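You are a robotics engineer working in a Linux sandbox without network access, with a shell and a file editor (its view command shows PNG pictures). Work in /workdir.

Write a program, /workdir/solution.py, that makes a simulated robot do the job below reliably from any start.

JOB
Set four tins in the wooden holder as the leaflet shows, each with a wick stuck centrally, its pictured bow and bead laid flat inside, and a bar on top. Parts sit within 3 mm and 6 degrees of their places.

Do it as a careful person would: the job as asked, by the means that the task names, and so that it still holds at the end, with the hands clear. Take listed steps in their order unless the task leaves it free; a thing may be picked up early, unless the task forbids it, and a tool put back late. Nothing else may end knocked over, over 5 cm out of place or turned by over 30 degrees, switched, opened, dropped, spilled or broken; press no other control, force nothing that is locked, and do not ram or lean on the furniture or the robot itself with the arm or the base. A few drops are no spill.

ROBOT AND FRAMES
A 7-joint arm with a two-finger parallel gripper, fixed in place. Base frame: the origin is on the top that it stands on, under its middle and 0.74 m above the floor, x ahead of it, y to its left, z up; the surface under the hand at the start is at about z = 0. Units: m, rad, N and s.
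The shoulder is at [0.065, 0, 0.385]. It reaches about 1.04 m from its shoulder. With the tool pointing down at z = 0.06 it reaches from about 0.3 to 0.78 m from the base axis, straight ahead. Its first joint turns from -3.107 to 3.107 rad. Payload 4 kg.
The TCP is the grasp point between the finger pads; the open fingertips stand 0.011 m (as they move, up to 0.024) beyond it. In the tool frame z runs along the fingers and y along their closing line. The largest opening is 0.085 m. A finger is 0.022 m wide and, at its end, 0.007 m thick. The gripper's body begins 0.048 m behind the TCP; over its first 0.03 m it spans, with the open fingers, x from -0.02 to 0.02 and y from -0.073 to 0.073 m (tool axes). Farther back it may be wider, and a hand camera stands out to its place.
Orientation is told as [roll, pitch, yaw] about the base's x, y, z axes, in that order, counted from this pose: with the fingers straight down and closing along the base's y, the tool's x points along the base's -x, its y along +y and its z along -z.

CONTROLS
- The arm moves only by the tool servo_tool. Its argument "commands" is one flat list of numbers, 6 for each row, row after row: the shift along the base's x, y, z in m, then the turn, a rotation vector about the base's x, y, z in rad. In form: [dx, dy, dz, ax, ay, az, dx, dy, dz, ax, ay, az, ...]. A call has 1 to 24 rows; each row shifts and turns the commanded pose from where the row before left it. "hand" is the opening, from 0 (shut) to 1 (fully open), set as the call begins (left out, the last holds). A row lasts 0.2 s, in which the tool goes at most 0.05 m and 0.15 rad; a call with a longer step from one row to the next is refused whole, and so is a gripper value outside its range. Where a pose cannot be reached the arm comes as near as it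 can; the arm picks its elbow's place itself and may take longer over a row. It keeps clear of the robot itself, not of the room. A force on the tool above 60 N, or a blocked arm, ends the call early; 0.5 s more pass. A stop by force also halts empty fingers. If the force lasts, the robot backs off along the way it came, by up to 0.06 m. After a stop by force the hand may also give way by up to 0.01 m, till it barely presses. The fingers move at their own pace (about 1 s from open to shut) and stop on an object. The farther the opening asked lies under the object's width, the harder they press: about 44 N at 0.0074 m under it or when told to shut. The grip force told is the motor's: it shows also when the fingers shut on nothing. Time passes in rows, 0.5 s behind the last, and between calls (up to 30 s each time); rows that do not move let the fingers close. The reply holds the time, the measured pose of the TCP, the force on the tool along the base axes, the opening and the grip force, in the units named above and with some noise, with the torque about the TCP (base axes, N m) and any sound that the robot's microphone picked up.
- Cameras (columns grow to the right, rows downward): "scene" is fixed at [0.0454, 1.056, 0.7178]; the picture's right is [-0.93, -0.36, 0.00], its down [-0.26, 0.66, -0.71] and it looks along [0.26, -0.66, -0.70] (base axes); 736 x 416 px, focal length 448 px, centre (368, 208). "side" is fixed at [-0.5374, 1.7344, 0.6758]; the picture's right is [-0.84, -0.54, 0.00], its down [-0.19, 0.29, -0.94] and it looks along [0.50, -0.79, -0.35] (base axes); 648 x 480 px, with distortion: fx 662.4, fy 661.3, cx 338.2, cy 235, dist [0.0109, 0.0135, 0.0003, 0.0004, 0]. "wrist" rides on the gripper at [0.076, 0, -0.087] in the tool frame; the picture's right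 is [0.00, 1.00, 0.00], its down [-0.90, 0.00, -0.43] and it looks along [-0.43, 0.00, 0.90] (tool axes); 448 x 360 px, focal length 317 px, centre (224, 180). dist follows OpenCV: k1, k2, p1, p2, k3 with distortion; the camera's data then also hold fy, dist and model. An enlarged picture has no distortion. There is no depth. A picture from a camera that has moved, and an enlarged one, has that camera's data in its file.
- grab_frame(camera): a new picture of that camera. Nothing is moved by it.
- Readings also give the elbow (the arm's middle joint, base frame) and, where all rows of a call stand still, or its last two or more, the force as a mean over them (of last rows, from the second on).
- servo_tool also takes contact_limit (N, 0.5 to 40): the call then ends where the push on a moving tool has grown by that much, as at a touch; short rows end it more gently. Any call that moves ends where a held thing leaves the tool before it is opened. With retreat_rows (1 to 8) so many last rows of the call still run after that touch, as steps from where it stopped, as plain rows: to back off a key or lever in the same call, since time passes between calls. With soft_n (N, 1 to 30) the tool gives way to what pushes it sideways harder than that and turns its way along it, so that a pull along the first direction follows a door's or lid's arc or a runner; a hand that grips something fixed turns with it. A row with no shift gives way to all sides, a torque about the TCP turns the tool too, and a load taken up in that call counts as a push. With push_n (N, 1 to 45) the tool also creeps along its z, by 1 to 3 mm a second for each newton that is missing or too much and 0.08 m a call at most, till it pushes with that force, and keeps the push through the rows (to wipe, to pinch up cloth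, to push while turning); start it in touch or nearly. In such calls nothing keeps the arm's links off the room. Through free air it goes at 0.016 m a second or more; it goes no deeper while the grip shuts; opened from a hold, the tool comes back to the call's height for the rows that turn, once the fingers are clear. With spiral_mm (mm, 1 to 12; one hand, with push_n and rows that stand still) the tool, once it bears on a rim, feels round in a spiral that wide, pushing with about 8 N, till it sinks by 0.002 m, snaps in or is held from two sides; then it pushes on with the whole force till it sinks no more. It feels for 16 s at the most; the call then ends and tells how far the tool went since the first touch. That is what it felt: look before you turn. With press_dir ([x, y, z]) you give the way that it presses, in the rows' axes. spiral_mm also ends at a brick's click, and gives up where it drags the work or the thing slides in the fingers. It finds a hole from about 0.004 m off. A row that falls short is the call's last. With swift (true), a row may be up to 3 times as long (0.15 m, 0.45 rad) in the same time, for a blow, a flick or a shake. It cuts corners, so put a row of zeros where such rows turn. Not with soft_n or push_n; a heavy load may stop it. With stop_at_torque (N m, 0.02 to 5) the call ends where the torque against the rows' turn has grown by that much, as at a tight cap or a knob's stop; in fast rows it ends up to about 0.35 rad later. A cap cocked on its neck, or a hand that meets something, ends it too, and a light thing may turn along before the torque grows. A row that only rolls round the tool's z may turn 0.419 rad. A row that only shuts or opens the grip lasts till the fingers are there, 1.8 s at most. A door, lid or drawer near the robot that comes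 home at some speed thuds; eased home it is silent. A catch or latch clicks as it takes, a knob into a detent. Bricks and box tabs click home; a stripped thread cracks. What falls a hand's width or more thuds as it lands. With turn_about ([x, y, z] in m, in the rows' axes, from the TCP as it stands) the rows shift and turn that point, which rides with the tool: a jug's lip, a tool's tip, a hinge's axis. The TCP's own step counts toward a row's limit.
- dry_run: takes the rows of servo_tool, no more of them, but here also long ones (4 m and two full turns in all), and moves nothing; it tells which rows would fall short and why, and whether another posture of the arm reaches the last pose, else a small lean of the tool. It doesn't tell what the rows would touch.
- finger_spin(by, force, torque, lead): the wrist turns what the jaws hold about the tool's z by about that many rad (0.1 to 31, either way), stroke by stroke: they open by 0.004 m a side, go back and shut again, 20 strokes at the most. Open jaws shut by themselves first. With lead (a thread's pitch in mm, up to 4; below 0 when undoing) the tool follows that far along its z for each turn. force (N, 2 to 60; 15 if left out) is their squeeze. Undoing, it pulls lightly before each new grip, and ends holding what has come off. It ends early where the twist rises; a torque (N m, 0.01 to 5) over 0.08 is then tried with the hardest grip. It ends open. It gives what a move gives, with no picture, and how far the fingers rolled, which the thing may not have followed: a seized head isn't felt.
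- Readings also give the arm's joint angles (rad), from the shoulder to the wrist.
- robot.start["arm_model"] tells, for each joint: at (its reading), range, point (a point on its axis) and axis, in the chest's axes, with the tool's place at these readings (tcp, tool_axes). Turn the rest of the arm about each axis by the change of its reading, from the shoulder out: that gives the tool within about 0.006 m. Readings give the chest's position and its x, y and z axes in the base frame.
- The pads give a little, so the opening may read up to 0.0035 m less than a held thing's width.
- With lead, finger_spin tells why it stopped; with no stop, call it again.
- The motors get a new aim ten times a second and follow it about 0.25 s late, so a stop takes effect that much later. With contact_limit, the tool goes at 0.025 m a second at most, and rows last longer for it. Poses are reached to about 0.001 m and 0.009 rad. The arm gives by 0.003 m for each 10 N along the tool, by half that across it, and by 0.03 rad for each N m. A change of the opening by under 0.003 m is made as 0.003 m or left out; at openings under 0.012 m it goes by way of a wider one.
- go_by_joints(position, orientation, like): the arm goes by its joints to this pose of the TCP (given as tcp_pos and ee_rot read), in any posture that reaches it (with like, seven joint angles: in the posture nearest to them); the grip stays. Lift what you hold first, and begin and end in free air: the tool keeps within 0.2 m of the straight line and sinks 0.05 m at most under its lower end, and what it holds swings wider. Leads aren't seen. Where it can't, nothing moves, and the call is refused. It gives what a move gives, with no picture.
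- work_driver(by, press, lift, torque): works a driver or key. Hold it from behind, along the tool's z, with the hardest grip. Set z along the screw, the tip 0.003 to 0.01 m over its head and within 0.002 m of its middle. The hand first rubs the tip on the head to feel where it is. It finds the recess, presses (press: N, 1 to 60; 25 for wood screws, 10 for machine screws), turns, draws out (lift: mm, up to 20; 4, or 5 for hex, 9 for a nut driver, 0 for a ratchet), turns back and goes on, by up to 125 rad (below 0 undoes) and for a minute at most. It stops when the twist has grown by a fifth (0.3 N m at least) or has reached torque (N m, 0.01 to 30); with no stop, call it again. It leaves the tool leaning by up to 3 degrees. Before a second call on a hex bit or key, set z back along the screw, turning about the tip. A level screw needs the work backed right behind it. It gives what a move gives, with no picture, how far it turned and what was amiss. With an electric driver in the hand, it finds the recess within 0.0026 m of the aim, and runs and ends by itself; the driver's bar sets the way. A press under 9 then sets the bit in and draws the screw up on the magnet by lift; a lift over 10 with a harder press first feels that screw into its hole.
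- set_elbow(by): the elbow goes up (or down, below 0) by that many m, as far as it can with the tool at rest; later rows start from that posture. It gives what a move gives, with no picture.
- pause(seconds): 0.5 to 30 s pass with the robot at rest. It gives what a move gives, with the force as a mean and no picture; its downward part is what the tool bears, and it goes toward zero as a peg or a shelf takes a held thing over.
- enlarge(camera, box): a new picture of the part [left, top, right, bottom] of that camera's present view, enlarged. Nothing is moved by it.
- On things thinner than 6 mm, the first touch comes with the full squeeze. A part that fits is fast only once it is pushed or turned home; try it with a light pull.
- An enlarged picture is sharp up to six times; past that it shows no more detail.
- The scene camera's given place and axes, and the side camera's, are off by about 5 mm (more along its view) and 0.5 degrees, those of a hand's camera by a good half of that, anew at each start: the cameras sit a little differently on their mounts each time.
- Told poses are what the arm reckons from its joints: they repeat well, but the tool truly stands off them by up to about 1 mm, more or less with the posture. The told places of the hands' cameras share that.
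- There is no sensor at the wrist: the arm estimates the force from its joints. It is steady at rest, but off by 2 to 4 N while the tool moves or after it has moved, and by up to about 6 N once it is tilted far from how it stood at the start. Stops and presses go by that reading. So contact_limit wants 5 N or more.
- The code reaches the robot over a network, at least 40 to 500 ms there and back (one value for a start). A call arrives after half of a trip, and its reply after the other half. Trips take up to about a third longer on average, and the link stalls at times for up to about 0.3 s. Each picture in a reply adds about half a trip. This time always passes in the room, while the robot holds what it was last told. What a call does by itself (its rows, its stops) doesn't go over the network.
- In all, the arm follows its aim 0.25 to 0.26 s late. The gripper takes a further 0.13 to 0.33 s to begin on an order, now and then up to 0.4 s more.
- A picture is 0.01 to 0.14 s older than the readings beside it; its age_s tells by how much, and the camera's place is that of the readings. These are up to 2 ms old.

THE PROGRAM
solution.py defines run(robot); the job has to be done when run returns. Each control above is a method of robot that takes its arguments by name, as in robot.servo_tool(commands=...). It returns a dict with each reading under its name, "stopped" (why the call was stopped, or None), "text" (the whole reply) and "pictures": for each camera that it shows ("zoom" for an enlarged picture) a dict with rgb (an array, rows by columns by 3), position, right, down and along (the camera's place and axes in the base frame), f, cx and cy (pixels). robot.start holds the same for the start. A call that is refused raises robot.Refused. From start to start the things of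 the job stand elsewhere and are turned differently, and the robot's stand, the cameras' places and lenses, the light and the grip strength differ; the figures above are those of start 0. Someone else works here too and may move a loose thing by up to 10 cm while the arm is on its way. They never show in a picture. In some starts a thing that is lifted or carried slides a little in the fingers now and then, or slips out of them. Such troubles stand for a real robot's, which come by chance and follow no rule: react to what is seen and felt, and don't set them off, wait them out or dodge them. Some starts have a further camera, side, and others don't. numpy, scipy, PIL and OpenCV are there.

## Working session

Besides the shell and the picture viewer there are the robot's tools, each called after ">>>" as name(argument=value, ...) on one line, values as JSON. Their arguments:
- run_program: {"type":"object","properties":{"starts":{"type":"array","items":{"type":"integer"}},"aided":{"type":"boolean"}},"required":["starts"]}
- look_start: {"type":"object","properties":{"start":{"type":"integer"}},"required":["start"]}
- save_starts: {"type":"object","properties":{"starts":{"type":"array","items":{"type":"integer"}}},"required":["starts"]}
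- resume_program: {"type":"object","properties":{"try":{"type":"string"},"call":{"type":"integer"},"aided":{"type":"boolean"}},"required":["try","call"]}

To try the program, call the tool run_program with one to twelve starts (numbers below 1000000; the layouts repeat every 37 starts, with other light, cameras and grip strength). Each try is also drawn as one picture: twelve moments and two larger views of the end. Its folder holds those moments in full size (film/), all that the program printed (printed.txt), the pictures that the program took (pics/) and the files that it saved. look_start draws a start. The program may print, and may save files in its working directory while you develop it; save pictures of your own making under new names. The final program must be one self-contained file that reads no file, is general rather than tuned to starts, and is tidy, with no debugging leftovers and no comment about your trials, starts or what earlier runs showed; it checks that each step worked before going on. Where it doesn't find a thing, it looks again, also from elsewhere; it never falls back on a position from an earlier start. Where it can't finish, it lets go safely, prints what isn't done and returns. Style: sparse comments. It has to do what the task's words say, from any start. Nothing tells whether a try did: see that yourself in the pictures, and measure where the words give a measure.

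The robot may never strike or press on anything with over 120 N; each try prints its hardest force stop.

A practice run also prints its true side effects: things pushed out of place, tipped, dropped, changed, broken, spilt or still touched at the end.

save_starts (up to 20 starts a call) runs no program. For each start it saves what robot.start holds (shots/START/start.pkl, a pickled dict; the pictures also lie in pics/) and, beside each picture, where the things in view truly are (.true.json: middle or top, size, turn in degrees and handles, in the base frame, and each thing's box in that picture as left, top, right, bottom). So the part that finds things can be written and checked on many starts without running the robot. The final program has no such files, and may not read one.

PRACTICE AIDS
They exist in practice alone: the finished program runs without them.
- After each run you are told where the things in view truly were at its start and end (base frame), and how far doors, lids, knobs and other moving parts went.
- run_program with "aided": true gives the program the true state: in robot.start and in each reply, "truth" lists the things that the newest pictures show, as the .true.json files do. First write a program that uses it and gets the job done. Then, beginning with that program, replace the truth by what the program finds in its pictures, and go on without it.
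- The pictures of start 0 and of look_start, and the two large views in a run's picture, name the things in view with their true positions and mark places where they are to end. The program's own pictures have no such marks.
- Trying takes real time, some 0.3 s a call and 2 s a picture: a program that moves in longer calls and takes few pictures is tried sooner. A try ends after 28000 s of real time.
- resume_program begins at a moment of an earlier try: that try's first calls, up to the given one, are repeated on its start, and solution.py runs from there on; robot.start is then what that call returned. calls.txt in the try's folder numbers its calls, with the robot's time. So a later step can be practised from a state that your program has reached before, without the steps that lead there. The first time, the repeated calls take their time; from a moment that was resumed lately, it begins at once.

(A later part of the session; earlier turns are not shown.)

```bash
cd /workdir && cat src/b_hand.py src/e_world.py
```

```text
# ---------------------------------------------------------------- the hand and the arm

CAMERA_AT, CAMERA_TILT = np.array([0.076, 0.0, -0.0857]), 0.445
CAMERA_AXES = np.array([[0, 1, 0], [-np.cos(CAMERA_TILT), 0, -np.sin(CAMERA_TILT)],
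                        [-np.sin(CAMERA_TILT), 0, np.cos(CAMERA_TILT)]])
SHOULDER, WRIST_TO_TCP, WRIST_R = np.array([0.06, 0.0, 0.385]), 0.3095, 0.065
FULL_GAP, PAD_HALF = 0.085, 0.011


@dataclass
class Pose:
    """The TCP and the tool's axes (columns: camera side, closing line, fingers)."""
    p: np.ndarray
    axes: np.ndarray

    def out(self, local):
        return self.p + np.asarray(local) @ self.axes.T

    def into(self, points):
        return (np.asarray(points) - self.p) @ self.axes

    def moved(self, shift):
        return Pose(self.p + shift, self.axes)

    def above(self, z):
        return self.moved(max(0.0, z - self.p[2]) * UP)

    def backed(self, distance):
        return self.moved(-distance * self.axes[:, 2])

    @property
    def wrist(self):
        return self.p - WRIST_TO_TCP * self.axes[:, 2] - SHOULDER

    @property
    def tilt(self):
        axis = np.cross(UP, -self.axes[:, 2])
        return axis / max(np.linalg.norm(axis), 1e-9) * np.arccos(np.clip(-self.axes[2, 2], -1, 1))

    @property
    def twist(self):
        """How far the camera is turned from pointing away from the robot."""
        return wrap(heading(turn(-self.tilt) @ self.axes[:, 0]) - heading(self.wrist))


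def tool_axes(side, lean=0.0, toward=0.0):
    """The camera to the heading `side`, the top of the hand leaning to the heading `toward`."""
    upright = np.column_stack([unit(side), unit(side - np.pi / 2), -UP])
    return turn(lean * np.cross(UP, unit(toward))) @ upright


def tip_reach(gap):
    """How far the fingertips stand beyond the TCP."""
    return np.sqrt(0.0575 ** 2 - (gap / 2 - 0.0055) ** 2) - 0.033


def finger_boxes(gap):
    tip, y = tip_reach(gap), gap / 2
    one = [((-PAD_HALF, y, tip - 0.04), (PAD_HALF, y + 0.0075, tip)),
           ((-0.008, y, tip - 0.03), (0.008, y + 0.0135, tip - 0.008)),
           ((-0.0195, 0.9 * y, tip - 0.06), (0.0195, y + 0.03, tip - 0.032))]
    other = [((low[0], -high[1], low[2]), (high[0], -low[1], high[2])) for low, high in one]
    return one + other


def body_boxes(gap):
    half = 0.058 + 0.18 * gap
    return [((-0.022, -half, -0.085), (0.022, half, -0.045)),
            ((-0.046, -0.046, -0.35), (0.046, 0.046, -0.07)),
            ((0.03, -0.025, -0.125), (0.105, 0.025, -0.068)),
            ((0.03, -0.047, -0.21), (0.085, 0.047, -0.15)),
            ((-0.065, -0.025, -0.135), (-0.03, 0.025, -0.078))]


def lowest(pose, boxes):
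    return min(pose.out(corners(low, high))[:, 2].min() for low, high in boxes)


def camera_pose(target, distance, side, slant):
    """The pose from which the camera looks at a target; with slant 0 it looks straight down."""
    axes = tool_axes(side, CAMERA_TILT + slant, side + np.pi)
    return Pose(target - axes @ (distance * CAMERA_AXES[2] + CAMERA_AT), axes)


def arm_slopes(pose):
    """How far the upper arm and the forearm lean from upright, with the elbow up."""
    upper, fore, span = 0.4207, 0.3144, np.linalg.norm(pose.wrist)
    at_shoulder, at_wrist = (np.arccos(np.clip((a ** 2 + span ** 2 - b ** 2) / (2 * a * span), -1, 1))
                             for a, b in ((upper, fore), (fore, upper)))
    return np.arccos(pose.wrist[2] / span) + np.array([-at_shoulder, at_wrist])


def wrist_bend(pose):
    """The fingers' direction along the forearm, below it and beside it."""
    slope, out = arm_slopes(pose)[1], unit(heading(pose.wrist))
    forearm, beside = np.sin(slope) * out + np.cos(slope) * UP, np.cross(UP, out)
    return np.array([forearm, np.cross(beside, forearm), beside]) @ pose.axes[:, 2]


def within_reach(pose):
    wrist = pose.wrist
    return (np.linalg.norm(wrist) < 0.725 and np.hypot(*wrist[:2]) > 0.252 and abs(pose.twist) < 2.75
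            and wrist_bend(pose)[0] > np.cos(1.95))


def sweep(start, twist, goal, steps=1):
    """Poses from start to goal that go round the robot and spare the last joint its stop, so many to a row."""
    a, b = start.wrist, goal.wrist
    swing = wrap(heading(b) - heading(a))
    size = max(np.linalg.norm(goal.p - start.p) / 0.035, np.linalg.norm(b - a) / 0.04, abs(swing) / 0.1,
               np.hypot(goal.twist - twist + swing, np.linalg.norm(goal.tilt - start.tilt)) / 0.12)
    poses = []
    for s in np.linspace(0, 1, steps * (int(size) + 1) + 1)[1:]:
        bearing = heading(a) + s * swing
        axes = turn(start.tilt + s * (goal.tilt - start.tilt)) @ tool_axes(bearing + twist + s * (goal.twist - twist))
        out = (1 - s) * np.hypot(*a[:2]) + s * np.hypot(*b[:2])
        p = SHOULDER + out * unit(bearing) + WRIST_TO_TCP * axes[:, 2]
        poses.append(Pose(at_height(p, start.p[2] + s * (goal.p[2] - start.p[2])), axes))
    return poses


def line(start, goal, step=0.03):
    spin = Rotation.from_matrix(goal.axes @ start.axes.T).as_rotvec()
    n = int(max(np.linalg.norm(goal.p - start.p) / step, np.linalg.norm(spin) / 0.12)) + 1
    return [Pose(start.p + (goal.p - start.p) * k / n, turn(spin * k / n) @ start.axes) for k in range(1, n + 1)]


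def rows_of(start, poses):
    rows = []
    for a, b in zip([start] + poses, poses):
        for c in line(a, b, 0.048):
            rows.append([*(c.p - a.p), *Rotation.from_matrix(c.axes @ a.axes.T).as_rotvec()])
            a = c
    return rows


class Arm:
    def __init__(self, robot):
        self.robot, self.level = robot, 0.0
        self.note(robot.start)

    def note(self, reply):
        self.reply, self.gap = reply, reply["finger_gap"]
        axes = Rotation.from_euler("xyz", reply["ee_rot"]).as_matrix() @ np.diag([-1.0, 1.0, -1.0])
        self.pose = Pose(np.array(reply["tcp_pos"]) - self.level * UP, axes)
        self.force = np.array(reply["wrist_force"], float)
        return reply["stopped"]

    @property
    def twist(self):
        q = self.reply["joint angles"]
        wound = q[6] + q[4] * np.cos(q[5])
        return wound + wrap(self.pose.twist - wound)

    def send(self, rows, **options):
        """Runs the rows, as far as the arm can follow them; tells why they were stopped, or None."""
        for batch in (np.array(rows[k:k + 24], float) for k in range(0, len(rows), 24)):
            goal = self.pose.p + batch[:, :3].sum(0)
            stopped = self.note(self.robot.servo_tool(commands=batch.ravel().tolist(), **options))
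            if stopped or np.linalg.norm(goal - self.pose.p) > 0.02:
                return stopped
        return None

    def at(self, goal, distance, angle):
        return np.linalg.norm(self.pose.p - goal.p) < distance and np.linalg.norm(self.pose.axes - goal.axes) < 1.41 * angle

    def follow(self, poses, **options):
        return self.send(rows_of(self.pose, poses) + [[0.0] * 6], **options)

    def shift(self, by, step=0.02, **options):
        n = int(np.linalg.norm(by) / step) + 1
        return self.send([[*(np.asarray(by) / n), 0.0, 0.0, 0.0]] * n, **options)

    def rest(self, rows=2):
        return self.send([[0.0] * 6] * rows)

    def open_to(self, gap):
        return self.send([[0.0] * 6], hand=float(np.clip(gap / FULL_GAP, 0, 1)))

    def settle(self, goal):
        """Works off what is left between the TCP and its goal."""
        for _ in range(3):
            miss = goal.p - self.pose.p
            if np.linalg.norm(miss) < 0.0007:
                break
            stopped = self.shift(0.5 * miss)
            if stopped:
                return stopped
        return None

    def glide(self, goal, way):
        """Creeps up to a goal along a level way: the joints stick and jump, least so when they go on slowly."""
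        by = (goal.p - self.pose.p) @ way
        for _ in range(8):
            stopped = by > 0 and self.shift(by * way, 0.00012)
            if stopped or (goal.p - self.pose.p) @ way < 0.00033:
                return stopped
            by = 0.0002
        return None

    def wound(self, roll=1.3):
        """Whether the upper arm or the forearm has rolled over, so that joints come near their stops."""
        q = self.reply["joint angles"]
        return q[1] < 0 or abs(q[2]) > roll or abs(q[4]) > 1.9

    def unwind(self):
        """Rolls the arm back into its plain posture; the tool swings out a little and returns to its pose."""
        (upper, fore), (along, below, _) = arm_slopes(self.pose), wrist_bend(self.pose)
        like = [heading(self.pose.wrist), upper, 0.0, fore - upper, 0.0, np.arctan2(below, along), wrap(self.twist)]
        try:
            return self.note(self.robot.go_by_joints(position=list(self.reply["tcp_pos"]), orientation=list(self.reply["ee_rot"]),
                                                     like=[float(x) for x in like]))
        except self.robot.Refused:
            return None

    def raise_elbow(self):
        aside = (np.array(self.reply["elbow"]) - SHOULDER) @ unit(heading(self.pose.wrist) + np.pi / 2)
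        if abs(aside) > 0.1:
            try:
                self.note(self.robot.set_elbow(by=0.1))
            except self.robot.Refused:
                pass

    def can_follow(self, poses):
        keep = sorted(set(np.linspace(0, len(poses) - 1, 12).round().astype(int)))
        poses = [self.pose] + [poses[k] for k in keep]
        rows = [[*(b.p - a.p), *Rotation.from_matrix(b.axes @ a.axes.T).as_rotvec()] for a, b in zip(poses, poses[1:])]
        try:
            return "fall short" not in self.robot.dry_run(commands=[float(x) for row in rows for x in row])["text"]
        except self.robot.Refused:
            return False


# ---------------------------------------------------------------- what stands on the bench

STAND = np.array([-0.083, -0.123, 0.058]), np.array([0.123, 0.223, 0.101])
POLE = np.array([-0.085, 0.145, 0.0]), np.array([-0.015, 0.215, 0.7])
TRAY_HALF, TRAY_FLOOR, TRAY_RIM = np.array([0.097, 0.054]), 0.004, 0.008
CARD_HALF, CARD_TOP = np.array([0.092, 0.0225]), 0.0053
LEAFLET_WIDTH, LEAFLET_HEIGHT, LEAFLET_SLOPE, EASEL_DEPTH = 0.42, 0.3, np.radians(62), 0.2


def find_slab(views, area, palette, half):
    """A pale-edged, flat rectangle of the given size, or None."""
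    grid = Grid(*area, 0.0025)
    edge, count = mosaic(views, grid, 0.007, palette.grey)
    taken, _ = mosaic(views, grid, 0.007, lambda view: 1 - palette.bare(view))
    taken[count == 0] = 0.5
    scores, yaws = best_turn(grid.step, 0.125, np.radians(np.arange(0, 180, 2)), lambda local: (
        mean_under(edge, inside(local, half) & ~inside(local, half - 0.004)) / 3
        + mean_under(taken, inside(local, half)) * 2 / 3
        - mean_under(taken, inside(local, half + 0.008) & ~inside(local, half + 0.001))))
    for row, col in summits(scores, 0.65, 20):
        return Frame(grid.place(col, row), grid.frame.yaw + yaws[row, col])
    return None


def find_leaflet(views, holder, palette):
    """The middle of the leaflet's foot, with x pointing behind it, or None."""
    grid = Grid(holder, 0.6, 0.004)
    bare, count = mosaic(views, grid, 0.002, palette.bare)
    grey, _ = mosaic(views, grid, 0.002, palette.grey)
    sheet = np.float32((count > 0) * grey * (1 - bare))

    def score(local):
        depth, along = local[..., 0], abs(local[..., 1]) - LEAFLET_WIDTH / 2
        return (mean_under(sheet, (abs(depth - 0.005) < 0.005) & (along < 0))
                + mean_under(bare, (abs(depth + 0.005) < 0.005) & (along < 0))
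                + mean_under(bare, (abs(depth - 0.005) < 0.005) & (abs(along - 0.02) < 0.02)) / 2) / 2.5

    scores, yaws = best_turn(grid.step, 0.26, np.radians(np.arange(0, 360, 1.5)), score)
    for row, col in summits(scores, 0.8, 30):
        return Frame(grid.place(col, row), holder.yaw + yaws[row, col])
    return None


def lies_on(frame, half, points):
    return inside(frame.into(points), half) if frame else np.zeros(np.shape(points)[:-1], bool)


def shell(low, high, step):
    points = lattice(low, high, step)
    return points[np.any(np.isclose(points, low) | np.isclose(points, high), axis=1)]


def body_points(part):
    if part.kind == "wick":
        return np.vstack([part.foot + np.outer(np.linspace(0, WICK_H, 15), part.axis), tab_ring(part.foot, part.axis, 12)])
    if part.kind == "tin":
        return part.foot + np.vstack([ring(TIN_R, TIN_H, 48), ring(0.026, TIN_H / 2), ring(TIN_FOOT_R, 0)])
    if part.kind == "bead":
        return part.foot + np.vstack([ring(BEAD_R, BEAD_MID, 10), ring(0.004, 2 * BEAD_MID - 0.001, 5)])
    half, top = (BAR_HALF, BAR_H) if part.kind == "bar" else (BOW_HALF, BOW_H)
    points = part.frame.out(lattice(-half, half, 0.005), part.foot[2] + top)
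    return points - np.outer((points - part.foot)[:, :2] @ part.axis[:2] / part.axis[2], UP)


def hull_points(part):
    """Points round all that a part hides from above."""
    points = body_points(part)
    if part.kind == "wick":
        return points
    points = np.vstack([points, points - np.outer(points[:, 2] - part.foot[2], UP) * (part.kind != "bead")])
    return (points[:, None] + ring(0.001, 0, 4)).reshape(-1, 3)


def box_gap(local, boxes):
    """The least distance of points from the boxes; below 0 inside one."""
    least = 1.0
    for low, high in boxes:
        beyond = np.maximum(np.subtract(low, local), local - high)
        worst = beyond.max(1)
        k = worst < min(least, 0.04)
        if k.any():
            least = min(least, np.where(worst[k] < 0, worst[k], np.linalg.norm(np.maximum(beyond[k], 0), axis=1)).min())
    return min(least, 0.04)


class World:
    """The holder, the tray, the loose parts and whatever else is in the hand's way."""

    def __init__(self, views, holder):
        self.holder, self.area = holder, (holder, 0.45)
        self.palette = Palette(views, holder)
        self.leaflet = find_leaflet(views, holder, self.palette)
        self.parts, self.wall = [], 0.0
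        self.map(views)

    def map(self, views):
        """Carves away all the space through which a camera has seen the bare top. Behind the holder that ends at a wall."""
        self.tray, self.card = (find_slab(views, self.area, self.palette, half) for half in (TRAY_HALF, CARD_HALF))
        self.grid = grid = Grid(self.holder, 0.6, 0.004)
        points = grid.points(0)
        clear = {view: cv2.erode(np.maximum(self.palette.bare(view), self.palette.wooden(view)), np.ones((2, 2)))
                 for view in views}
        known = self.on_holder(points, 0.006) | lies_on(self.tray, TRAY_HALF + 0.006, points)
        known |= lies_on(self.card, CARD_HALF + 0.006, points)
        known |= np.all((points[..., :2] > STAND[0][:2] - 0.03) & (points[..., :2] < STAND[1][:2] + 0.03), -1)
        for tin in spot_tins(views, self.area, self.palette):
            if fit_rim(showing(views, tin.middle), tin).score > 0.4:
                known |= np.linalg.norm(points - tin.foot, axis=-1) < TIN_R + 0.012
        behind = np.zeros(grid.shape, bool)
        if self.leaflet:
            behind = inside(self.leaflet.into(points) - [0.15, 0], [0.152, LEAFLET_WIDTH / 2 + 0.004])

        bare, count = mosaic(views, grid, 0.0, self.palette.bare)
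        self.wall = grid.local[ndimage.binary_opening(bare * count > 0.9, np.ones((3, 3)))][:, 0].max(initial=self.wall)
        if self.leaflet:  # the wall may look like the top, but the leaflet's easel stands close before it
            self.wall = min(self.wall, self.holder.into(self.leaflet.origin)[0] + EASEL_DEPTH)
        share, count = mosaic(views, grid, 0.004, clear.get)
        solid = ndimage.binary_opening((share * count < 0.5) & ~known & ~behind, np.ones((5, 5)))
        self.heights = np.zeros(grid.shape)
        blobs, _ = ndimage.label(solid)
        big = np.bincount(blobs.ravel())[blobs] * grid.step ** 2 > 0.005
        levels = np.arange(0.008, 0.275, 0.012)
        cloud = []
        for z in levels:
            self.heights[solid] = z
            share, count = mosaic(views, grid, z, clear.get)
            above = solid & (share * count < 0.5) & (big | (z < 0.04))
            skin = solid & ~ndimage.binary_erosion(above, iterations=2, border_value=1)
            cloud.append(points[::2, ::2][skin[::2, ::2]] + z * UP)
            solid = above
        self.heights[behind] = 0.3
        cloud += [shell(*STAND, 0.012), shell(*POLE, 0.02)]
        if self.leaflet:
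            face = lattice((0, -LEAFLET_WIDTH / 2), (LEAFLET_HEIGHT, LEAFLET_WIDTH / 2), 0.008)
            cloud.append(self.leaflet.out(face * [np.cos(LEAFLET_SLOPE), 1]) + np.outer(face[:, 0] * np.sin(LEAFLET_SLOPE), UP))
        self.furniture = np.vstack(cloud)

        top = lattice(HOLDER_LOW, HOLDER_HIGH, 0.005)
        top = top[np.linalg.norm(top[:, None] - POCKETS, axis=2).min(1) > POCKET_R]
        low = [self.holder.out(top, HOLDER_TOP)]
        if self.card:
            low.append(self.card.out(lattice(-CARD_HALF, CARD_HALF, 0.005), CARD_TOP))
        if self.tray:
            low.append(self.tray.out(shell(-TRAY_HALF + 0.001, TRAY_HALF - 0.001, 0.004), TRAY_RIM))
        self.fixtures = np.vstack(low)

    def on_holder(self, points, margin=0.0):
        local = self.holder.into(points)
        return np.all((local > HOLDER_LOW - margin) & (local < HOLDER_HIGH + margin), -1)

    def pocket(self, k):
        return self.holder.out(POCKETS[k], POCKET_FLOOR)

    def cell(self, point):
        col, row = np.clip(self.grid.cell(point).round().astype(int), 0, 2 * self.grid.mid)
        return row, col

    def cluttered(self, point):
        return self.heights[self.cell(point)] > 0

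    def tin_at(self, point):
        return next((tin for tin in self.of("tin") if apart(tin.foot, point) < TIN_R - 0.004), None)

    def floor(self, point):
        """The height of what a small thing at this place rests on."""
        if self.tin_at(point):
            return self.tin_at(point).foot[2] + TIN_FLOOR
        if self.on_holder(point):
            return POCKET_FLOOR if min(apart(self.pocket(k), point) for k in range(4)) < POCKET_R else HOLDER_TOP
        if lies_on(self.tray, TRAY_HALF, point):
            return TRAY_FLOOR
        return CARD_TOP if lies_on(self.card, CARD_HALF, point) else 0.0

    def grounded(self, part):
        """The part as it rests on its floor, if it was seen upright and near that."""
        floor = self.floor(part.foot)
        return part if part.leaning or abs(part.foot[2] - floor) > 0.003 else replace(part, foot=at_height(part.foot, floor))

    def relief(self, grid, radius):
        """The heights of the holder and of what is in its place there, each point widened by a radius."""
        heights = np.float32(self.on_holder(grid.points(0)) * (POCKET_FLOOR + TIN_FLOOR))
        points = np.vstack([self.fixtures] + [body_points(part) for part in self.parts if part.placed and part.kind != "wick"])
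        points = points[inside(grid.frame.into(points), grid.mid * grid.step)]
        np.maximum.at(heights, tuple(grid.cell(points).round().astype(int).T[::-1]), points[:, 2])
        return ndimage.grey_dilation(heights, footprint=np.linalg.norm(Grid(grid.frame, radius, grid.step).local, axis=-1) <= radius)

    def pale_lines(self):
        """Points on the labels and the rims, which look like wicks."""
        labels = [self.holder.out(label + lattice(-LABEL_HALF, LABEL_HALF, 0.002), HOLDER_TOP) for label in LABELS]
        return np.vstack(labels + [tin.foot + ring(TIN_R - 0.0005, TIN_H, 120) for tin in self.of("tin")])

    def of(self, kind, placed=None):
        return [part for part in self.parts if part.kind == kind and placed in (None, part.placed)]

    def obstacles(self, skip=(), berth=0.001):
        """A function that tells how near the hand, with its load, comes to anything."""
        small = np.vstack([self.fixtures] + [body_points(part) for part in self.parts if part not in skip])

        def clearance(pose, gap, load=()):
            boxes = finger_boxes(gap) + body_boxes(gap) + list(load)
            body = pose.out(np.vstack([corners(*box) for box in body_boxes(gap)]))
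            rear = max(self.holder.into(body)[:, 0].max(), self.holder.into(SHOULDER + pose.wrist)[0] + WRIST_R)
            least = min(body[:, 2].min(), self.wall - 0.005 - rear)
            for points, size in ((self.furniture, 0.005), (small, berth)):
                near = points[(abs(points - pose.out([0, 0, -0.13])) < 0.25).all(1)]
                local = pose.into(near)
                local = local[(abs(local[:, :2]) < 0.14).all(1) & (local[:, 2] < 0.11)]
                if len(local):
                    least = min(least, box_gap(local, boxes) - size)
            return least

        return clearance
```

```bash
cd /workdir && grep -n "^def \|^class \|^[A-Z_, ]* = " src/c_view.py src/d_find.py && sed -n '/^def spot_trinkets/,/^def fit_bore/p' src/d_find.py | head -220
```

```text
src/c_view.py:3:class View:
src/c_view.py:71:def stitch(tiles):
src/c_view.py:81:def mosaic(views, grid, z, measure):
src/c_view.py:91:def ramp(x, low, high):
src/c_view.py:95:def warmth(rgb):
src/c_view.py:99:def holder_pattern(local):
src/c_view.py:106:def find_holder(view, about, half, step, yaws):
src/c_view.py:123:def peak(scores):
src/c_view.py:133:def label_ink(local):
src/c_view.py:140:def find_label(view, holder, k):
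src/c_view.py:158:def calibrate(views, holder, level=None):
src/d_find.py:4:class Part:
src/d_find.py:31:class Palette:
src/d_find.py:79:def mean_under(image, mask):
src/d_find.py:84:def summits(scores, least, spacing):
src/d_find.py:94:def best_turn(step, half, yaws, score):
src/d_find.py:105:def inside(local, half):
src/d_find.py:109:def spot_tins(views, area, palette):
src/d_find.py:118:def spot_bars(views, area, palette, holder):
src/d_find.py:130:def spot_trinkets(views, grid, z, palette):
src/d_find.py:150:def ridge(middle, left, right):
src/d_find.py:157:def spot_standing_wicks(views, area, palette):
src/d_find.py:177:def spot_lying_wicks(views, area, palette):
src/d_find.py:202:def slid(image, by):
src/d_find.py:207:def rod_marks(view, kind, scale, palette, decoys):
src/d_find.py:225:def spot_rods(views, kind, world):
src/d_find.py:260:def square_to(axis):
src/d_find.py:266:def circle(axis, radius, n):
src/d_find.py:270:def tab_ring(foot, axis, n):
src/d_find.py:274:def loop(points):
src/d_find.py:279:LINE, EDGE, HUE = None, (1, 6, 6), (0.05, 6, 6)
src/d_find.py:282:def trace(view, points, tangents, mark, reach):
src/d_find.py:313:def fit_outline(views, model, start, spread, reaches):
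src/d_find.py:344:def showing(views, point):
src/d_find.py:350:def tipped(axis, by):
src/d_find.py:356:def stem_line(foot, axis, spots):
src/d_find.py:360:def fit_wick(views, wick, reaches=(0.003, 0.0015, 0.001), lift=0.003, sway=0.03, held=False):
src/d_find.py:372:def fit_tip(view, wick):
src/d_find.py:387:def fit_lying_wick(views, wick):
src/d_find.py:418:def fit_rim(views, tin, reaches=(0.005, 0.0025, 0.001)):
src/d_find.py:425:def fit_tin(views, tin):
src/d_find.py:440:def fit_bar(views, bar):
src/d_find.py:453:def bar_edges():
src/d_find.py:469:def fit_loose_bar(views, bar):
src/d_find.py:492:BOW_LOBES = np.array([[0.0012, 0, 0.004, 0.0029, 0.0024, 0.004, 0]] + [
src/d_find.py:497:BEAD_LOBES = np.array([[0, 0, BEAD_MID, BEAD_R - 0.0002, BEAD_R - 0.0002, BEAD_R - 0.0003, 0]])
src/d_find.py:500:def cover(lobes, place, eye, rays):
src/d_find.py:511:def contour(lobes, part, view, hidden):
src/d_find.py:525:def coloured_like(part, tone, seen, palette):
src/d_find.py:535:def spot_near(view, place, radius, part, palette):
src/d_find.py:551:def gaudy_area(view, place, palette):
src/d_find.py:559:class Silhouette:
src/d_find.py:584:def lies_face_up(views, bow, palette, wicks):
src/d_find.py:592:def fit_trinket(views, part, palette, wicks=()):
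src/d_find.py:620:def sees_through(view, bead):
src/d_find.py:631:def fit_bore(sights):
def spot_trinkets(views, grid, z, palette):
    """Bows and beads with their middles near the height z, told apart by their shape."""
    gaudy, _ = mosaic(views, grid, z, palette.gaudy)
    tones, _ = mosaic(views, grid, z, lambda view: view.tone)
    blobs, _ = ndimage.label(cv2.morphologyEx(np.uint8(gaudy > 0.5), cv2.MORPH_OPEN, np.ones((3, 3))))
    found = []
    for k, box in enumerate(ndimage.find_objects(blobs), 1):
        mask = ndimage.binary_fill_holes(blobs[box] == k)
        if not 100e-6 < mask.sum() * grid.step ** 2 < 340e-6:
            continue
        cells = np.argwhere(mask)[:, ::-1] + [box[1].start, box[0].start]
        sizes, ways = np.linalg.eigh(np.cov(cells.T * grid.step))
        short, long = np.sqrt(sizes)
        if short > 0.0023 and long < 0.008:
            tone = np.median(tones[box][ndimage.binary_erosion(mask)], axis=0)
            found.append(Part("bow" if long > 1.3 * short else "bead", grid.place(*cells.mean(0)),
                              grid.frame.yaw + heading(ways[:, 0]), tone=tone))
    return found


def ridge(middle, left, right):
    """How much the middle stands out from both its sides, from 0 to 1."""
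    weights = np.float32([1, 4, 4])
    strength = np.maximum(((middle - left) * (middle - right)) @ weights, 0)
    return strength / (strength + 0.06 ** 2)


def spot_standing_wicks(views, area, palette):
    """An upright line runs toward the point below the camera in every picture."""
    grid = Grid(*area, 0.001)
    total, count = 0.0, 0.0
    for view in views:
        pixels = np.float32(np.indices(view.free.shape)[::-1]).transpose(1, 2, 0)
        away = pixels - view.project(at_height(view.position, 0.0))
        side = away[..., ::-1] * [1, -1] / (np.linalg.norm(away, axis=-1, keepdims=True) + 1e-6)
        side = np.float32(side * 0.0025 * view.scale(view.ray_to(view.centre, 0.03)))
        sides = (cv2.remap(view.tone, np.float32(pixels + s * side), None, cv2.INTER_LINEAR,
                           borderMode=cv2.BORDER_REPLICATE) for s in (1, -1))
        lines = cv2.dilate(ridge(view.tone, *sides) * palette.creamy(view), np.ones((3, 3)))
        heights = np.linspace(0.017, 0.052, 6)
        seen = (view.warp(grid, heights[0], view.free) > 0.99) & (view.warp(grid, heights[-1], view.free) > 0.99)
        total = total + seen * np.mean([view.warp(grid, z, lines) for z in heights], axis=0) ** 2
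        count = count + seen
    scores = np.float32(total / (count + 0.5))
    return [Part("wick", grid.place(col, row), score=scores[row, col]) for row, col in summits(scores, 0.2, 5)]


def spot_lying_wicks(views, area, palette):
    """Thin, level lines of about a wick's length; either end may be the tab."""
    found = []
    for view in views:
        grid = Grid(Frame(view.ray_to(view.centre, 0.0)), 0.16, 0.0008)
        tone = view.warp(grid, 0.006, view.tone)
        gate = ndimage.binary_erosion(view.warp(grid, 0.006, view.free) > 0.99, iterations=5)
        gate = gate * view.warp(grid, 0.006, palette.creamy(view))
        patch = Grid(grid.frame, 0.04, grid.step).points(0)
        best, angle = np.zeros(grid.shape, np.float32), np.zeros(grid.shape)
        for yaw in np.radians(np.arange(0, 180, 6)):
            side = unit(yaw + np.pi / 2)[:2] * 0.0024 / grid.step
            lines = ridge(tone, slid(tone, side), slid(tone, -side)) * gate
            along, across = np.moveaxis(Frame(grid.frame.origin, yaw).into(patch), -1, 0)
            scores = (mean_under(lines, (abs(across) < 0.0005) & (abs(along) < 0.021))
                      - 1.5 * mean_under(lines, (abs(across) < 0.0005) & (abs(abs(along) - 0.036) < 0.004)))
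            angle = np.where(scores > best, yaw, angle)
            best = np.maximum(best, scores)
        for row, col in summits(best, 0.4, 15):
            middle, axis = grid.place(col, row, 0.006), unit(angle[row, col])
            if abs(area[0].into(middle)).max() < area[1]:
                found.append(Part("wick", middle - axis * WICK_H / 2, axis=axis, score=best[row, col]))
    return found


def slid(image, by):
    """The image with each pixel taken from so many columns and rows farther on."""
    return cv2.warpAffine(image, np.c_[np.eye(2), -np.asarray(by)], image.shape[1::-1], borderMode=cv2.BORDER_REPLICATE)


def rod_marks(view, kind, scale, palette, decoys):
    """For twelve directions, where a picture shows the middle line of a bar, or a wick's stem away from the decoys."""
    gate, marks = np.float32(palette.wooden(view) if kind == "bar" else palette.creamy(view)), []
    for pixel in view.project(decoys).round().astype(int) if kind == "wick" else ():
        cv2.circle(gate, tuple(pixel.tolist()), int(0.002 * scale), 0, -1)
    for angle in all_round()[:12]:
        along, across = (unit(angle + a)[:2] * 0.001 * scale for a in (0, np.pi / 2))
        if kind == "wick":
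            found = ridge(view.tone, slid(view.tone, 2.4 * across), slid(view.tone, -2.4 * across))
        else:
            over, on = (np.sqrt((slid(view.tone, 0.7 * d) - slid(view.tone, -0.7 * d)) ** 2 @ np.float32(EDGE)) for d in (across, along))
            edges = ramp(over - on, 0.03, 0.12)
            edges = np.max([slid(edges, d * across) for d in (-1.5, -0.75, 0, 0.75, 1.5)], axis=0)
            found = np.minimum(slid(edges, 7 * across), slid(edges, -7 * across))
        marks.append(cv2.dilate(np.float32(found * gate), np.ones((3, 3))))
    return marks


def spot_rods(views, kind, world):
    """Bars or wicks as they may have come to rest, at any slope, on the holder and its tins."""
    if kind == "bar":
        spots, depths, shown = np.linspace(-0.032, 0.032, 13), np.full(13, 0.005), np.linspace(-0.035, 0.035, 12)
        yaws, slopes = np.radians(np.arange(0, 180, 4)), np.radians(np.arange(-48, 49, 8))
    else:  # counted from where it balances
        spots, depths, shown = np.linspace(-0.012, 0.04, 13), np.r_[TAB_R, np.full(12, STEM_R)], np.linspace(-0.002, 0.04, 12)
        yaws, slopes = np.radians(np.arange(0, 360, 5)), np.radians(np.arange(-15, 58, 8))
    grid = Grid(world.holder, 0.13, 0.002)
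    relief, cells, decoys = world.relief(grid, 0.0061 if kind == "bar" else 0.003), grid.points(0), world.pale_lines()
    marks = [rod_marks(view, kind, view.scale(grid.frame.origin + 0.025 * UP), world.palette, decoys) for view in views]
    best, axes, middles = np.zeros(grid.shape, np.float32), np.zeros(cells.shape), np.zeros(cells.shape)
    for yaw in yaws:
        heights = np.array([np.max([slid(relief, spot * np.cos(slope) / grid.step * unit(yaw)[:2]) + depth * np.cos(slope) - spot * np.sin(slope)
                                    for spot, depth in zip(spots, depths)], axis=0) for slope in slopes])
        for slope, height, rests in zip(slopes, heights, (heights < heights.min(0) + 0.0015) & (heights > 0.0075)):
            if not rests.any():
                continue
            axis, score = np.cos(slope) * unit(grid.frame.yaw + yaw) + np.sin(slope) * UP, np.zeros(grid.shape)
            balance = cells + height[..., None] * UP
            points = balance[rests][:, None] + np.outer(shown, axis)
            for view, images in zip(views, marks):
                seen, image = view.sees(points), images[int(round(heading(view.axes[:2] @ axis) / np.pi * 12)) % 12]
                score[rests] += (view.sample(points, image) * seen).sum(1) / np.maximum(seen.sum(1), 7) / len(views)
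            better = score > best
            best[better], axes[better], middles[better] = score[better], axis, balance[better]
    found = []
    for cell in summits(best, 0.3, 3)[:8 if kind == "bar" else 30]:
        middle, axis = middles[cell], axes[cell]
        up = normal(UP - axis[2] * axis)
        found.append(Part("bar", middle - up * BAR_H / 2, heading(axis), up, score=best[cell], flat=False) if kind == "bar"
                     else Part("wick", middle + spots[0] * axis, heading(axis), axis, score=best[cell]))
    return found


def square_to(axis):
    """Two unit vectors at right angles to an axis."""
    first = np.cross(axis, UP if abs(axis[2]) < 0.7 else unit(0))
    return np.array([first, np.cross(axis, first)]) / np.linalg.norm(first)


def circle(axis, radius, n):
    return ring(radius, 0, n)[:, :2] @ square_to(axis)


def tab_ring(foot, axis, n):
    return foot + 0.0008 * axis + circle(axis, TAB_R, n)


def loop(points):
    """A closed curve as points and tangents."""
    return points, np.roll(points, -1, 0) - np.roll(points, 1, 0)


LINE, EDGE, HUE = None, (1, 6, 6), (0.05, 6, 6)


def trace(view, points, tangents, mark, reach):
    """Looks across an outline for a thin LINE, an EDGE or a change of HUE; gives pixels, normals and weights."""
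    pixels = view.project(points)
    if not len(points):
        return pixels, pixels, np.zeros(0)
    along = view.project(points + 1e-4 * tangents / np.linalg.norm(tangents, axis=1, keepdims=True)) - pixels
    scale, step = view.scale(points.mean(0)), 0.0002
    length = np.linalg.norm(along, axis=1)
    normals = along[:, ::-1] * [1, -1] / (length[:, None] + 1e-9)
    pad, n = 13, int(round(reach / step))
    offsets = np.arange(-n - pad, n + pad + 1) * step
    probes = np.float32(np.clip(pixels[:, None] + normals[:, None] * (offsets * scale)[:, None], -9, 9e3))
    tone = cv2.remap(view.tone, probes, None, cv2.INTER_LINEAR)
    usable = cv2.remap(view.free, probes, None, cv2.INTER_LINEAR).min(1) > 0.99
    if mark is LINE:
        middle, side = ndimage.uniform_filter1d(tone, 9, axis=1), ndimage.uniform_filter1d(tone, 3, axis=1)
        strength = ((middle - np.roll(side, 11, 1)) * (middle - np.roll(side, -11, 1))) @ [1, 4, 4]
        usable &= length > 0.17e-4 * scale
    else:
        width = max(2, int(round(1 / scale / step)))
        strength = ((np.roll(tone, width, 1) - np.roll(tone, -width, 1)) ** 2 * mark).sum(-1)
    strength, offsets = np.sqrt(np.maximum(strength, 0))[:, pad - 1:1 - pad], offsets[pad - 1:1 - pad]
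    tops = (strength[:, 1:-1] >= strength[:, :-2]) & (strength[:, 1:-1] >= strength[:, 2:])
    k = 1 + np.argmax(tops * strength[:, 1:-1] * (1 - 0.6 * (offsets[1:-1] / reach) ** 2), axis=1)
    rows = np.arange(len(k))
    a, top, b = (strength[rows, k + d] for d in (-1, 0, 1))
    found = offsets[k] + step * np.clip(0.5 * (b - a) / np.maximum(2 * top - a - b, 1e-9), -1, 1)
    weights = tops[rows, k - 1] * ramp(top, 0.04, 0.14)
    return pixels + normals * (found * scale)[:, None], normals / scale, np.where(usable, weights, np.nan)


def fit_outline(views, model, start, spread, reaches):
    """Fits model(x, view), a list of (points, tangents, mark), to the pictures.

    Gives x and, for each item of the list, the share of it that the pictures bear out.
    """
    x = start = np.array(start, float)
    if not views:
        return x, [0.0, 0.0]
    for reach in reaches:
        traces = [[trace(view, *curve, reach) for curve in model(x, view)] for view in views]
        weights = np.nan_to_num(np.concatenate([t[2] for row in traces for t in row]))

        def misses(y):
            return np.concatenate([((view.project(curve[0]) - t[0]) * t[1]).sum(1)
                                   for view, row in zip(views, traces) for curve, t in zip(model(y, view), row)])

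        miss = misses(x)
        slopes = np.column_stack([(misses(x + 0.01 * d) - miss) * 100 for d in np.diag(spread)])
        step = np.zeros(len(x))
        for _ in range(8):
            trust = weights / (1 + ((miss + slopes @ step) / max(0.0003, reach / 3)) ** 2) ** 2 / 0.0008 ** 2
            step = -np.linalg.solve((slopes.T * trust) @ slopes + np.eye(len(x)),
                                    (slopes.T * trust) @ miss + (x - start) / spread)
        x = x + step * spread
    shares = []
    for curves in zip(*[[trace(view, *curve, 0.0008)[2] for curve in model(x, view)] for view in views]):
        weights = np.concatenate(curves)
        shares.append(np.nansum(weights) / max(np.isfinite(weights).sum(), 0.4 * len(curves[0]), 1))
    return x, shares


def showing(views, point):
    """The views that show a place, the steepest first."""
    views = [view for view in views if view.sees(point + ring(0.006, 0, 4)).all()]
    return sorted(views, key=lambda view: apart(view.position, point))
```

```bash
cd /workdir && cat st.py dbgplan.py ed.py vv.py res1.sh mkdrops.py; cat exp/dev.py | head -150
```

```text
from vv import *
class UP_(pickle.Unpickler):
    def persistent_load(self,name): return globals()[name]
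def state(f):
    job=Job.__new__(Job); job.__dict__.update(UP_(open(f,'rb')).load()); job.held=None; job.failed_grips=[]; return job
from st import *
def options(job,part,n=8):
    w=job.world; cl=w.obstacles([part]); R=[]
    for g in GRIPS[part.kind](part,w):
        if within_reach(g.pose) and within_reach(g.hover):
            room=min(cl(g.pose.backed(b),g.wide) for b in (0,0.02,0.04,0.065))
            R.append((g.cost+strain(g.pose)+2*(not g.direct)+risk(room),g.cost,room*1000,*np.degrees(g.pose.tilt)[:2],g.pose.twist,g.wide,np.linalg.norm(g.pose.wrist)))
    R.sort(); print(len(R)); print(np.array(R[:n]))
    return R
def sub(f,a,b,n=1):
    p=f'/workdir/src/{f}.py'; s=open(p).read()
    assert s.count(a)>=1, ('missing',f,a[:70])
    assert n!=1 or s.count(a)==1, ('dup',f,a[:70])
    open(p,'w').write(s.replace(a,b))
def fn(f,name,new):
    """replace def/class block by name"""
    import re
    p=f'/workdir/src/{f}.py'; L=open(p).read().split('\n')
    idx=[i for i,l in enumerate(L) if re.match(r'\s*(def|class) '+name+r'\b',l)]
    assert len(idx)==1,(name,idx)
    i=idx[0]; ind=len(L[i])-len(L[i].lstrip()); j=i+1
    while j<len(L) and (not L[j].strip() or len(L[j])-len(L[j].lstrip())>ind): j+=1
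    while not L[j-1].strip(): j-=1
    if not new.strip():
        while j<len(L) and not L[j].strip(): j+=1
        L[i:j]=[]
    else: L[i:j]=new.strip('\n').split('\n')
    open(p,'w').write('\n'.join(L))
from lib import *
from tools import *
def views(run):
    V,mount,o,yaw=pickle.load(open(run+'/views.pkl','rb'))
    return Lazy(V,mount),Frame(o,yaw)
class Lazy:
    def __init__(s,V,m): s.V,s.m=V,m
    def __len__(s): return len(s.V)
    def __getitem__(s,k): return mk(s.V[k],s.m)
def mk(v,mount):
    rgb,told,f,c,gap=v
    return View(dict(rgb=rgb,position=told[0],right=told[1][0],down=told[1][1],along=told[1][2],f=f,cx=c[0]+.5,cy=c[1]+.5),gap).mounted(mount)
def survey(run,n=1):
    V,mount,o,yaw=pickle.load(open(f'{run}/survey{n}.pkl','rb'))
    return [mk(v,mount) for v in V],Frame(o,yaw)
def bgr(v,mask=False):
    im=v.rgb.clip(0,255).astype(np.uint8)[:,:,::-1].copy()
    if mask:
        cs,_=cv2.findContours(np.uint8(v.free<.5),cv2.RETR_LIST,cv2.CHAIN_APPROX_NONE); cv2.drawContours(im,cs,-1,(0,0,255),1)
    return im
def dots(im,v,pts,col=(0,255,0)):
    for p in v.project(pts): cv2.circle(im,tuple(int(round(x*8)) for x in p),8,col,-1,cv2.LINE_AA,3)
    return im
import re
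np.set_printoptions(suppress=True,precision=2,linewidth=200)
def looks(run):
    V,h=views(run); L={}
    for l in open(run+'/log.txt'):
        m=re.search(r'look #(\d+) (\w+) \[(.*?)\] yaw (\S+)(?: ax \[(.*?)\])?',l)
        if m:
            x=np.array(m[3].split(),float)/1000
            L[int(m[1])]=Part(m[2],h.out(x[:2],x[2]),h.yaw+np.radians(float(m[4])),np.array(m[5].split(),float) if m[5] else UP)
    return V,h,L
def show(run,ks,cols=3,scale=1.0,marks=True):
    V,h,L=looks(run); ims=[]
    for k in ks:
        im=bgr(V[k],marks)
        if k in L and marks: dots(im,V[k],body_points(L[k]))
        cv2.putText(im,str(k),(3,14),0,.5,(0,255,255)); ims.append(im)
    montage(ims,cols,scale=scale)
def crop(v,p,half,out=330):
    c=v.project(p); r=half*v.scale(p); s=out/2/r
    M=np.array([[s,0,out/2-s*c[0]],[0,s,out/2-s*c[1]]])
    im=cv2.warpAffine(bgr(v),M,(out,out),flags=cv2.INTER_CUBIC)
    def mark(P,col=(0,255,0)):
        for q in v.project(P)*s+M[:,2]: cv2.circle(im,tuple(int(x) for x in q),1,col,-1)
        return im
    return im,mark
#!/bin/bash
# res1.sh EXPFILE statefile...
./build.sh exp/dev.py; cat $1 >> solution.py; echo 'STATES={}' >> solution.py; shift
for f in "$@"; do n=${f##*_}; n=${n%.pkl}; d=$(dirname $f)
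python - >> solution.py <<P
import zlib,base64,re
t=[l for l in open('$d/trace.txt') if int(l.split()[0])<=$n][-1].split()[1][:-1]
print('STATES[%s]='%t,base64.b64encode(zlib.compress(open('$f','rb').read())))
P
done; ls -la solution.py
import pickle,sys
def mk(D,limit):
    out={tuple(pickle.load(open(f'/workdir/shots/{s}/start.pkl','rb'))['tcp_pos']):d for s,d in D.items()}
    assert len(out)==len(D)
    open('/workdir/solution.py','a').write(f'\nDROPS={out!r}\nLIMIT={limit}\n')
import time, pickle
np.set_printoptions(suppress=True, linewidth=200, precision=2)
class PK(pickle.Pickler):
    def persistent_id(self,o):
        if isinstance(o,type) and globals().get(o.__name__) is o: return o.__name__
class UP_(pickle.Unpickler):
    def persistent_load(self,name): return globals()[name]
import builtins
class Proxy:
    def __init__(s,r): s.r,s.n,s.truth=r,0,None
    def __getattr__(s,k):
        f=getattr(s.r,k)
        if k in('start','Refused'): return f
        def g(**kw):
            s.n+=1; rep=f(**kw)
            if k not in('enlarge','grab_frame','dry_run'):
                c=np.reshape(kw.get('commands',[0]*6),(-1,6))
                builtins.print(s.n,f"{rep['clock']:.0f}s",k[:5],len(c),np.round(c.sum(0)*1000,1),'->',np.round(np.array(rep['tcp_pos'])*1000,1),np.round(np.array(rep['ee_rot'])*1000),'q',np.round(rep['joint angles'],2),'F',np.round(rep['wrist_force']),rep['finger_gap'],(rep['stopped'] or '')[:60],file=TRACE,flush=True)
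            if rep.get('truth') and k in('enlarge','grab_frame'): s.truth=rep['truth']
            return rep
        return g
def run(robot):
    global TRACE; TRACE=open('trace.txt','w')
    robot=Proxy(robot)
    if 'STATES' in globals():
        globals()['STATE']=STATES[min(STATES,key=lambda t:abs(t-robot.r.start['clock']))]
        robot.start=dict(robot.r.start,pictures={'wrist':dict(rgb=np.zeros((360,448,3)),f=316.9,cx=224.,cy=180.)})
    job = Job(robot); t0=time.time(); LOG=open('log.txt','w'); VIEWS=[]
    def log(*a): print(f'{job.arm.reply["clock"]:.0f}s', *a, file=LOG, flush=True)
    def loc(p):
        h=job.world.holder
        return f'{p.kind} {np.append(h.into(p.foot),p.foot[2])*1000} yaw {np.degrees(wrap(p.yaw-h.yaw)):.1f}'+(f' ax {p.axis}' if p.kind=='wick' else '')+f' sc {p.score:.2f}'
    def hook(obj,name,after):
        f=getattr(obj,name)
        def g(*a,**k):
            r=f(*a,**k); after(r,*a,**k); return r
        setattr(obj,name,g)
    hook(job,'take_stock',lambda r,v:(log('STOCK',round(time.time()-t0),*['\n    '+loc(p) for p in job.world.parts if not p.placed]),pickle.dump(([(x.rgb.clip(0,255).astype(np.uint8),x.told,x.f,x.centre,x.gap) for x in v],job.mount,job.holder.origin,job.holder.yaw),open(f'survey{job.surveys}.pkl','wb'))))
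    hook(job,'apply',lambda r,m,h,v:log('mount',m*1000,h.origin*1000,np.degrees(h.yaw)))
    hook(job,'plan',lambda r,ps,k:log('PLAN',k,loc(r[0]),'cost',round(r[1].cost,2),'direct',r[1].direct,'rights',r[1].rights,'lean',np.degrees(r[1].pose.tilt).round(),'twist',round(r[1].pose.twist,2),'w',r[1].wide))
    n=[0]
    def true(p):
        T=robot.truth; T=T.get('things',[]) if isinstance(T,dict) else T or []
        T=[t for t in T if p.kind==t['name'].split()[-1]]
        if not T: return ''
        t=min(T,key=lambda t:apart(t['centre'],p.middle)); h=job.world.holder
        if apart(t['centre'],p.middle)>0.03: return ''
        return f"TRUE {np.append(h.into(np.array(t['centre'])),t['centre'][2])*1000} yaw {np.degrees(wrap(np.radians(t['yaw']+90)-h.yaw)):.0f} tilt {t['tilt']}"
    def seen(r,p,**k): log('  look #%d'%n[0],loc(r),'d',np.round(job.world.holder.into(r.foot)-job.world.holder.into(p.foot),5)*1000,round(np.degrees(wrap(r.yaw-p.yaw)),1),true(r))
    step=job.step; job.true=true
    def dumped(kind,k):
        if time.time()-t0>globals().get('LIMIT',9e9): raise Trouble('dev time limit')
        PK(open(f'state_{kind}{k}_{robot.n}.pkl','wb')).dump({a:getattr(job,a) for a in('mount','world','done','holder','ghosts','surveys','play','unchecked','jolted','fetched','label_errors','bow_back')}); step(kind,k)
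    job.step=dumped
    hook(job,'look_at',seen)
    def keep(r,*a): VIEWS.append((r.rgb.astype(np.uint8),r.told,r.f,r.centre,r.gap)); n[0]=len(VIEWS)-1
    hook(job,'close_up',keep)
    hook(job,'feel',lambda r,by:log('  feel',by*1000,r,'z',round(job.arm.pose.p[2]*1000,1),'F',job.arm.force))
    hook(job,'take',lambda r,*a:log('  took gap',job.arm.gap,job.arm.reply['grip_force'],'q',np.round(job.arm.reply['joint angles'],1)))
    hook(job,'lifts_tin',lambda r,k:log('  lifts',r))
    def before(name):
        f=getattr(job,name)
        def g(*a,**k):
            log('  W',name,*[loc(x) if isinstance(x,Part) else x for x in a],round(job.bow_back*1000,2) if name=='push' else ''); return f(*a,**k)
        g.__name__=name; setattr(job,name,g)
    for name in('push','drag','press_again','tip_out','rake','dislodge','centre'): before(name)
    def near(r):
        PK(open(f'near{job.surveys}.pkl','wb')).dump(([(x.rgb.clip(0,255).astype(np.uint8),x.told,x.f,x.centre,x.gap) for x in r],job.mount,job.world,robot.truth))
    hook(job,'holder_views',near)
    drops=dict(min(DROPS.items(),key=lambda d:np.linalg.norm(np.subtract(d[0],robot.r.start['tcp_pos'])))[1]) if 'DROPS' in globals() else {}
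    carry=job.carry_over
    def dropping(k,rise):
        place=carry(k,rise); d=drops.pop((job.held.kind,k),None)
        if d:
            p=job.in_hand(); arm=job.arm
            job.travel(carried(arm.pose,p,Frame(p.foot,job.holder.yaw).out(np.array(d[:2])/1000,p.foot[2]+(d[3]/1000 if d[3:] else 0)),p.yaw+np.radians(d[2])))
            arm.open_to(arm.gap+0.012); arm.rest(2); raise Trouble('INJECTED drop')
        return place
    job.carry_over=dropping
    def insp(r,k):
        f=Frame(job.world.pocket(k),job.holder.yaw)
        log('INSPECT #%d'%n[0],k,'LITTER'*int(r),*[f"| {p.kind} {f.into(p.foot)*1000} {np.degrees(job.twist_off(p)):.1f} m{job.misfit(p,k):.2f} s{p.score:.2f}"+(' t'+true(p).split()[-1] if true(p) else '') for p in job.contents(k)])
    hook(job,'inspect',insp)
    hook(job.arm,'unwind',lambda r:log('  UNFLIP',job.arm.reply['joint angles']))
    hook(job,'roll',lambda r,b,by:log('  W roll',r,by*1000,true(b)[-9:]))
    hook(job,'stand_up',lambda r,b:log('  W stood',b.flat,true(b)[-9:]))
    hook(job,'withdraw',lambda r,k,*a:log('  W withdraw',k,a))
    hook(job,'examine',lambda r,p:log('  W examined',loc(p),'flat',p.flat,p.axis,true(p)))
    hook(job,'park',lambda r:log('  parked'))
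    hook(job.arm,'note',lambda r,rep:r and log('  STOP',r[:150],'gap',rep['finger_gap']))
    hook(job.arm,'can_follow',lambda r,p:r or log('  dry run says no'))
    globals()['print']=lambda *a,**k:(builtins.print(*a,**k), k.get('file') or builtins.print('!!',*a,file=LOG,flush=True))
    try:
        if 'STATE' in globals():
            import io,zlib,base64
            job.__dict__.update(UP_(io.BytesIO(zlib.decompress(base64.b64decode(STATE)))).load())
            job.world.wall=getattr(job.world,"wall",0.408); job.arm.level=job.mount[6]; job.arm.note(job.arm.reply); job.arm.rest(1)
            experiment(job,log)
        else: job.get_bearings(); job.work()
    except (Trouble, robot.Refused) as trouble:
        print(f"Stopping: {trouble}")
    finally:
        job.finish()
        job.holder and pickle.dump((VIEWS,job.mount,job.holder.origin,job.holder.yaw),open('views.pkl','wb'))
        print('real',round(time.time()-t0))
```

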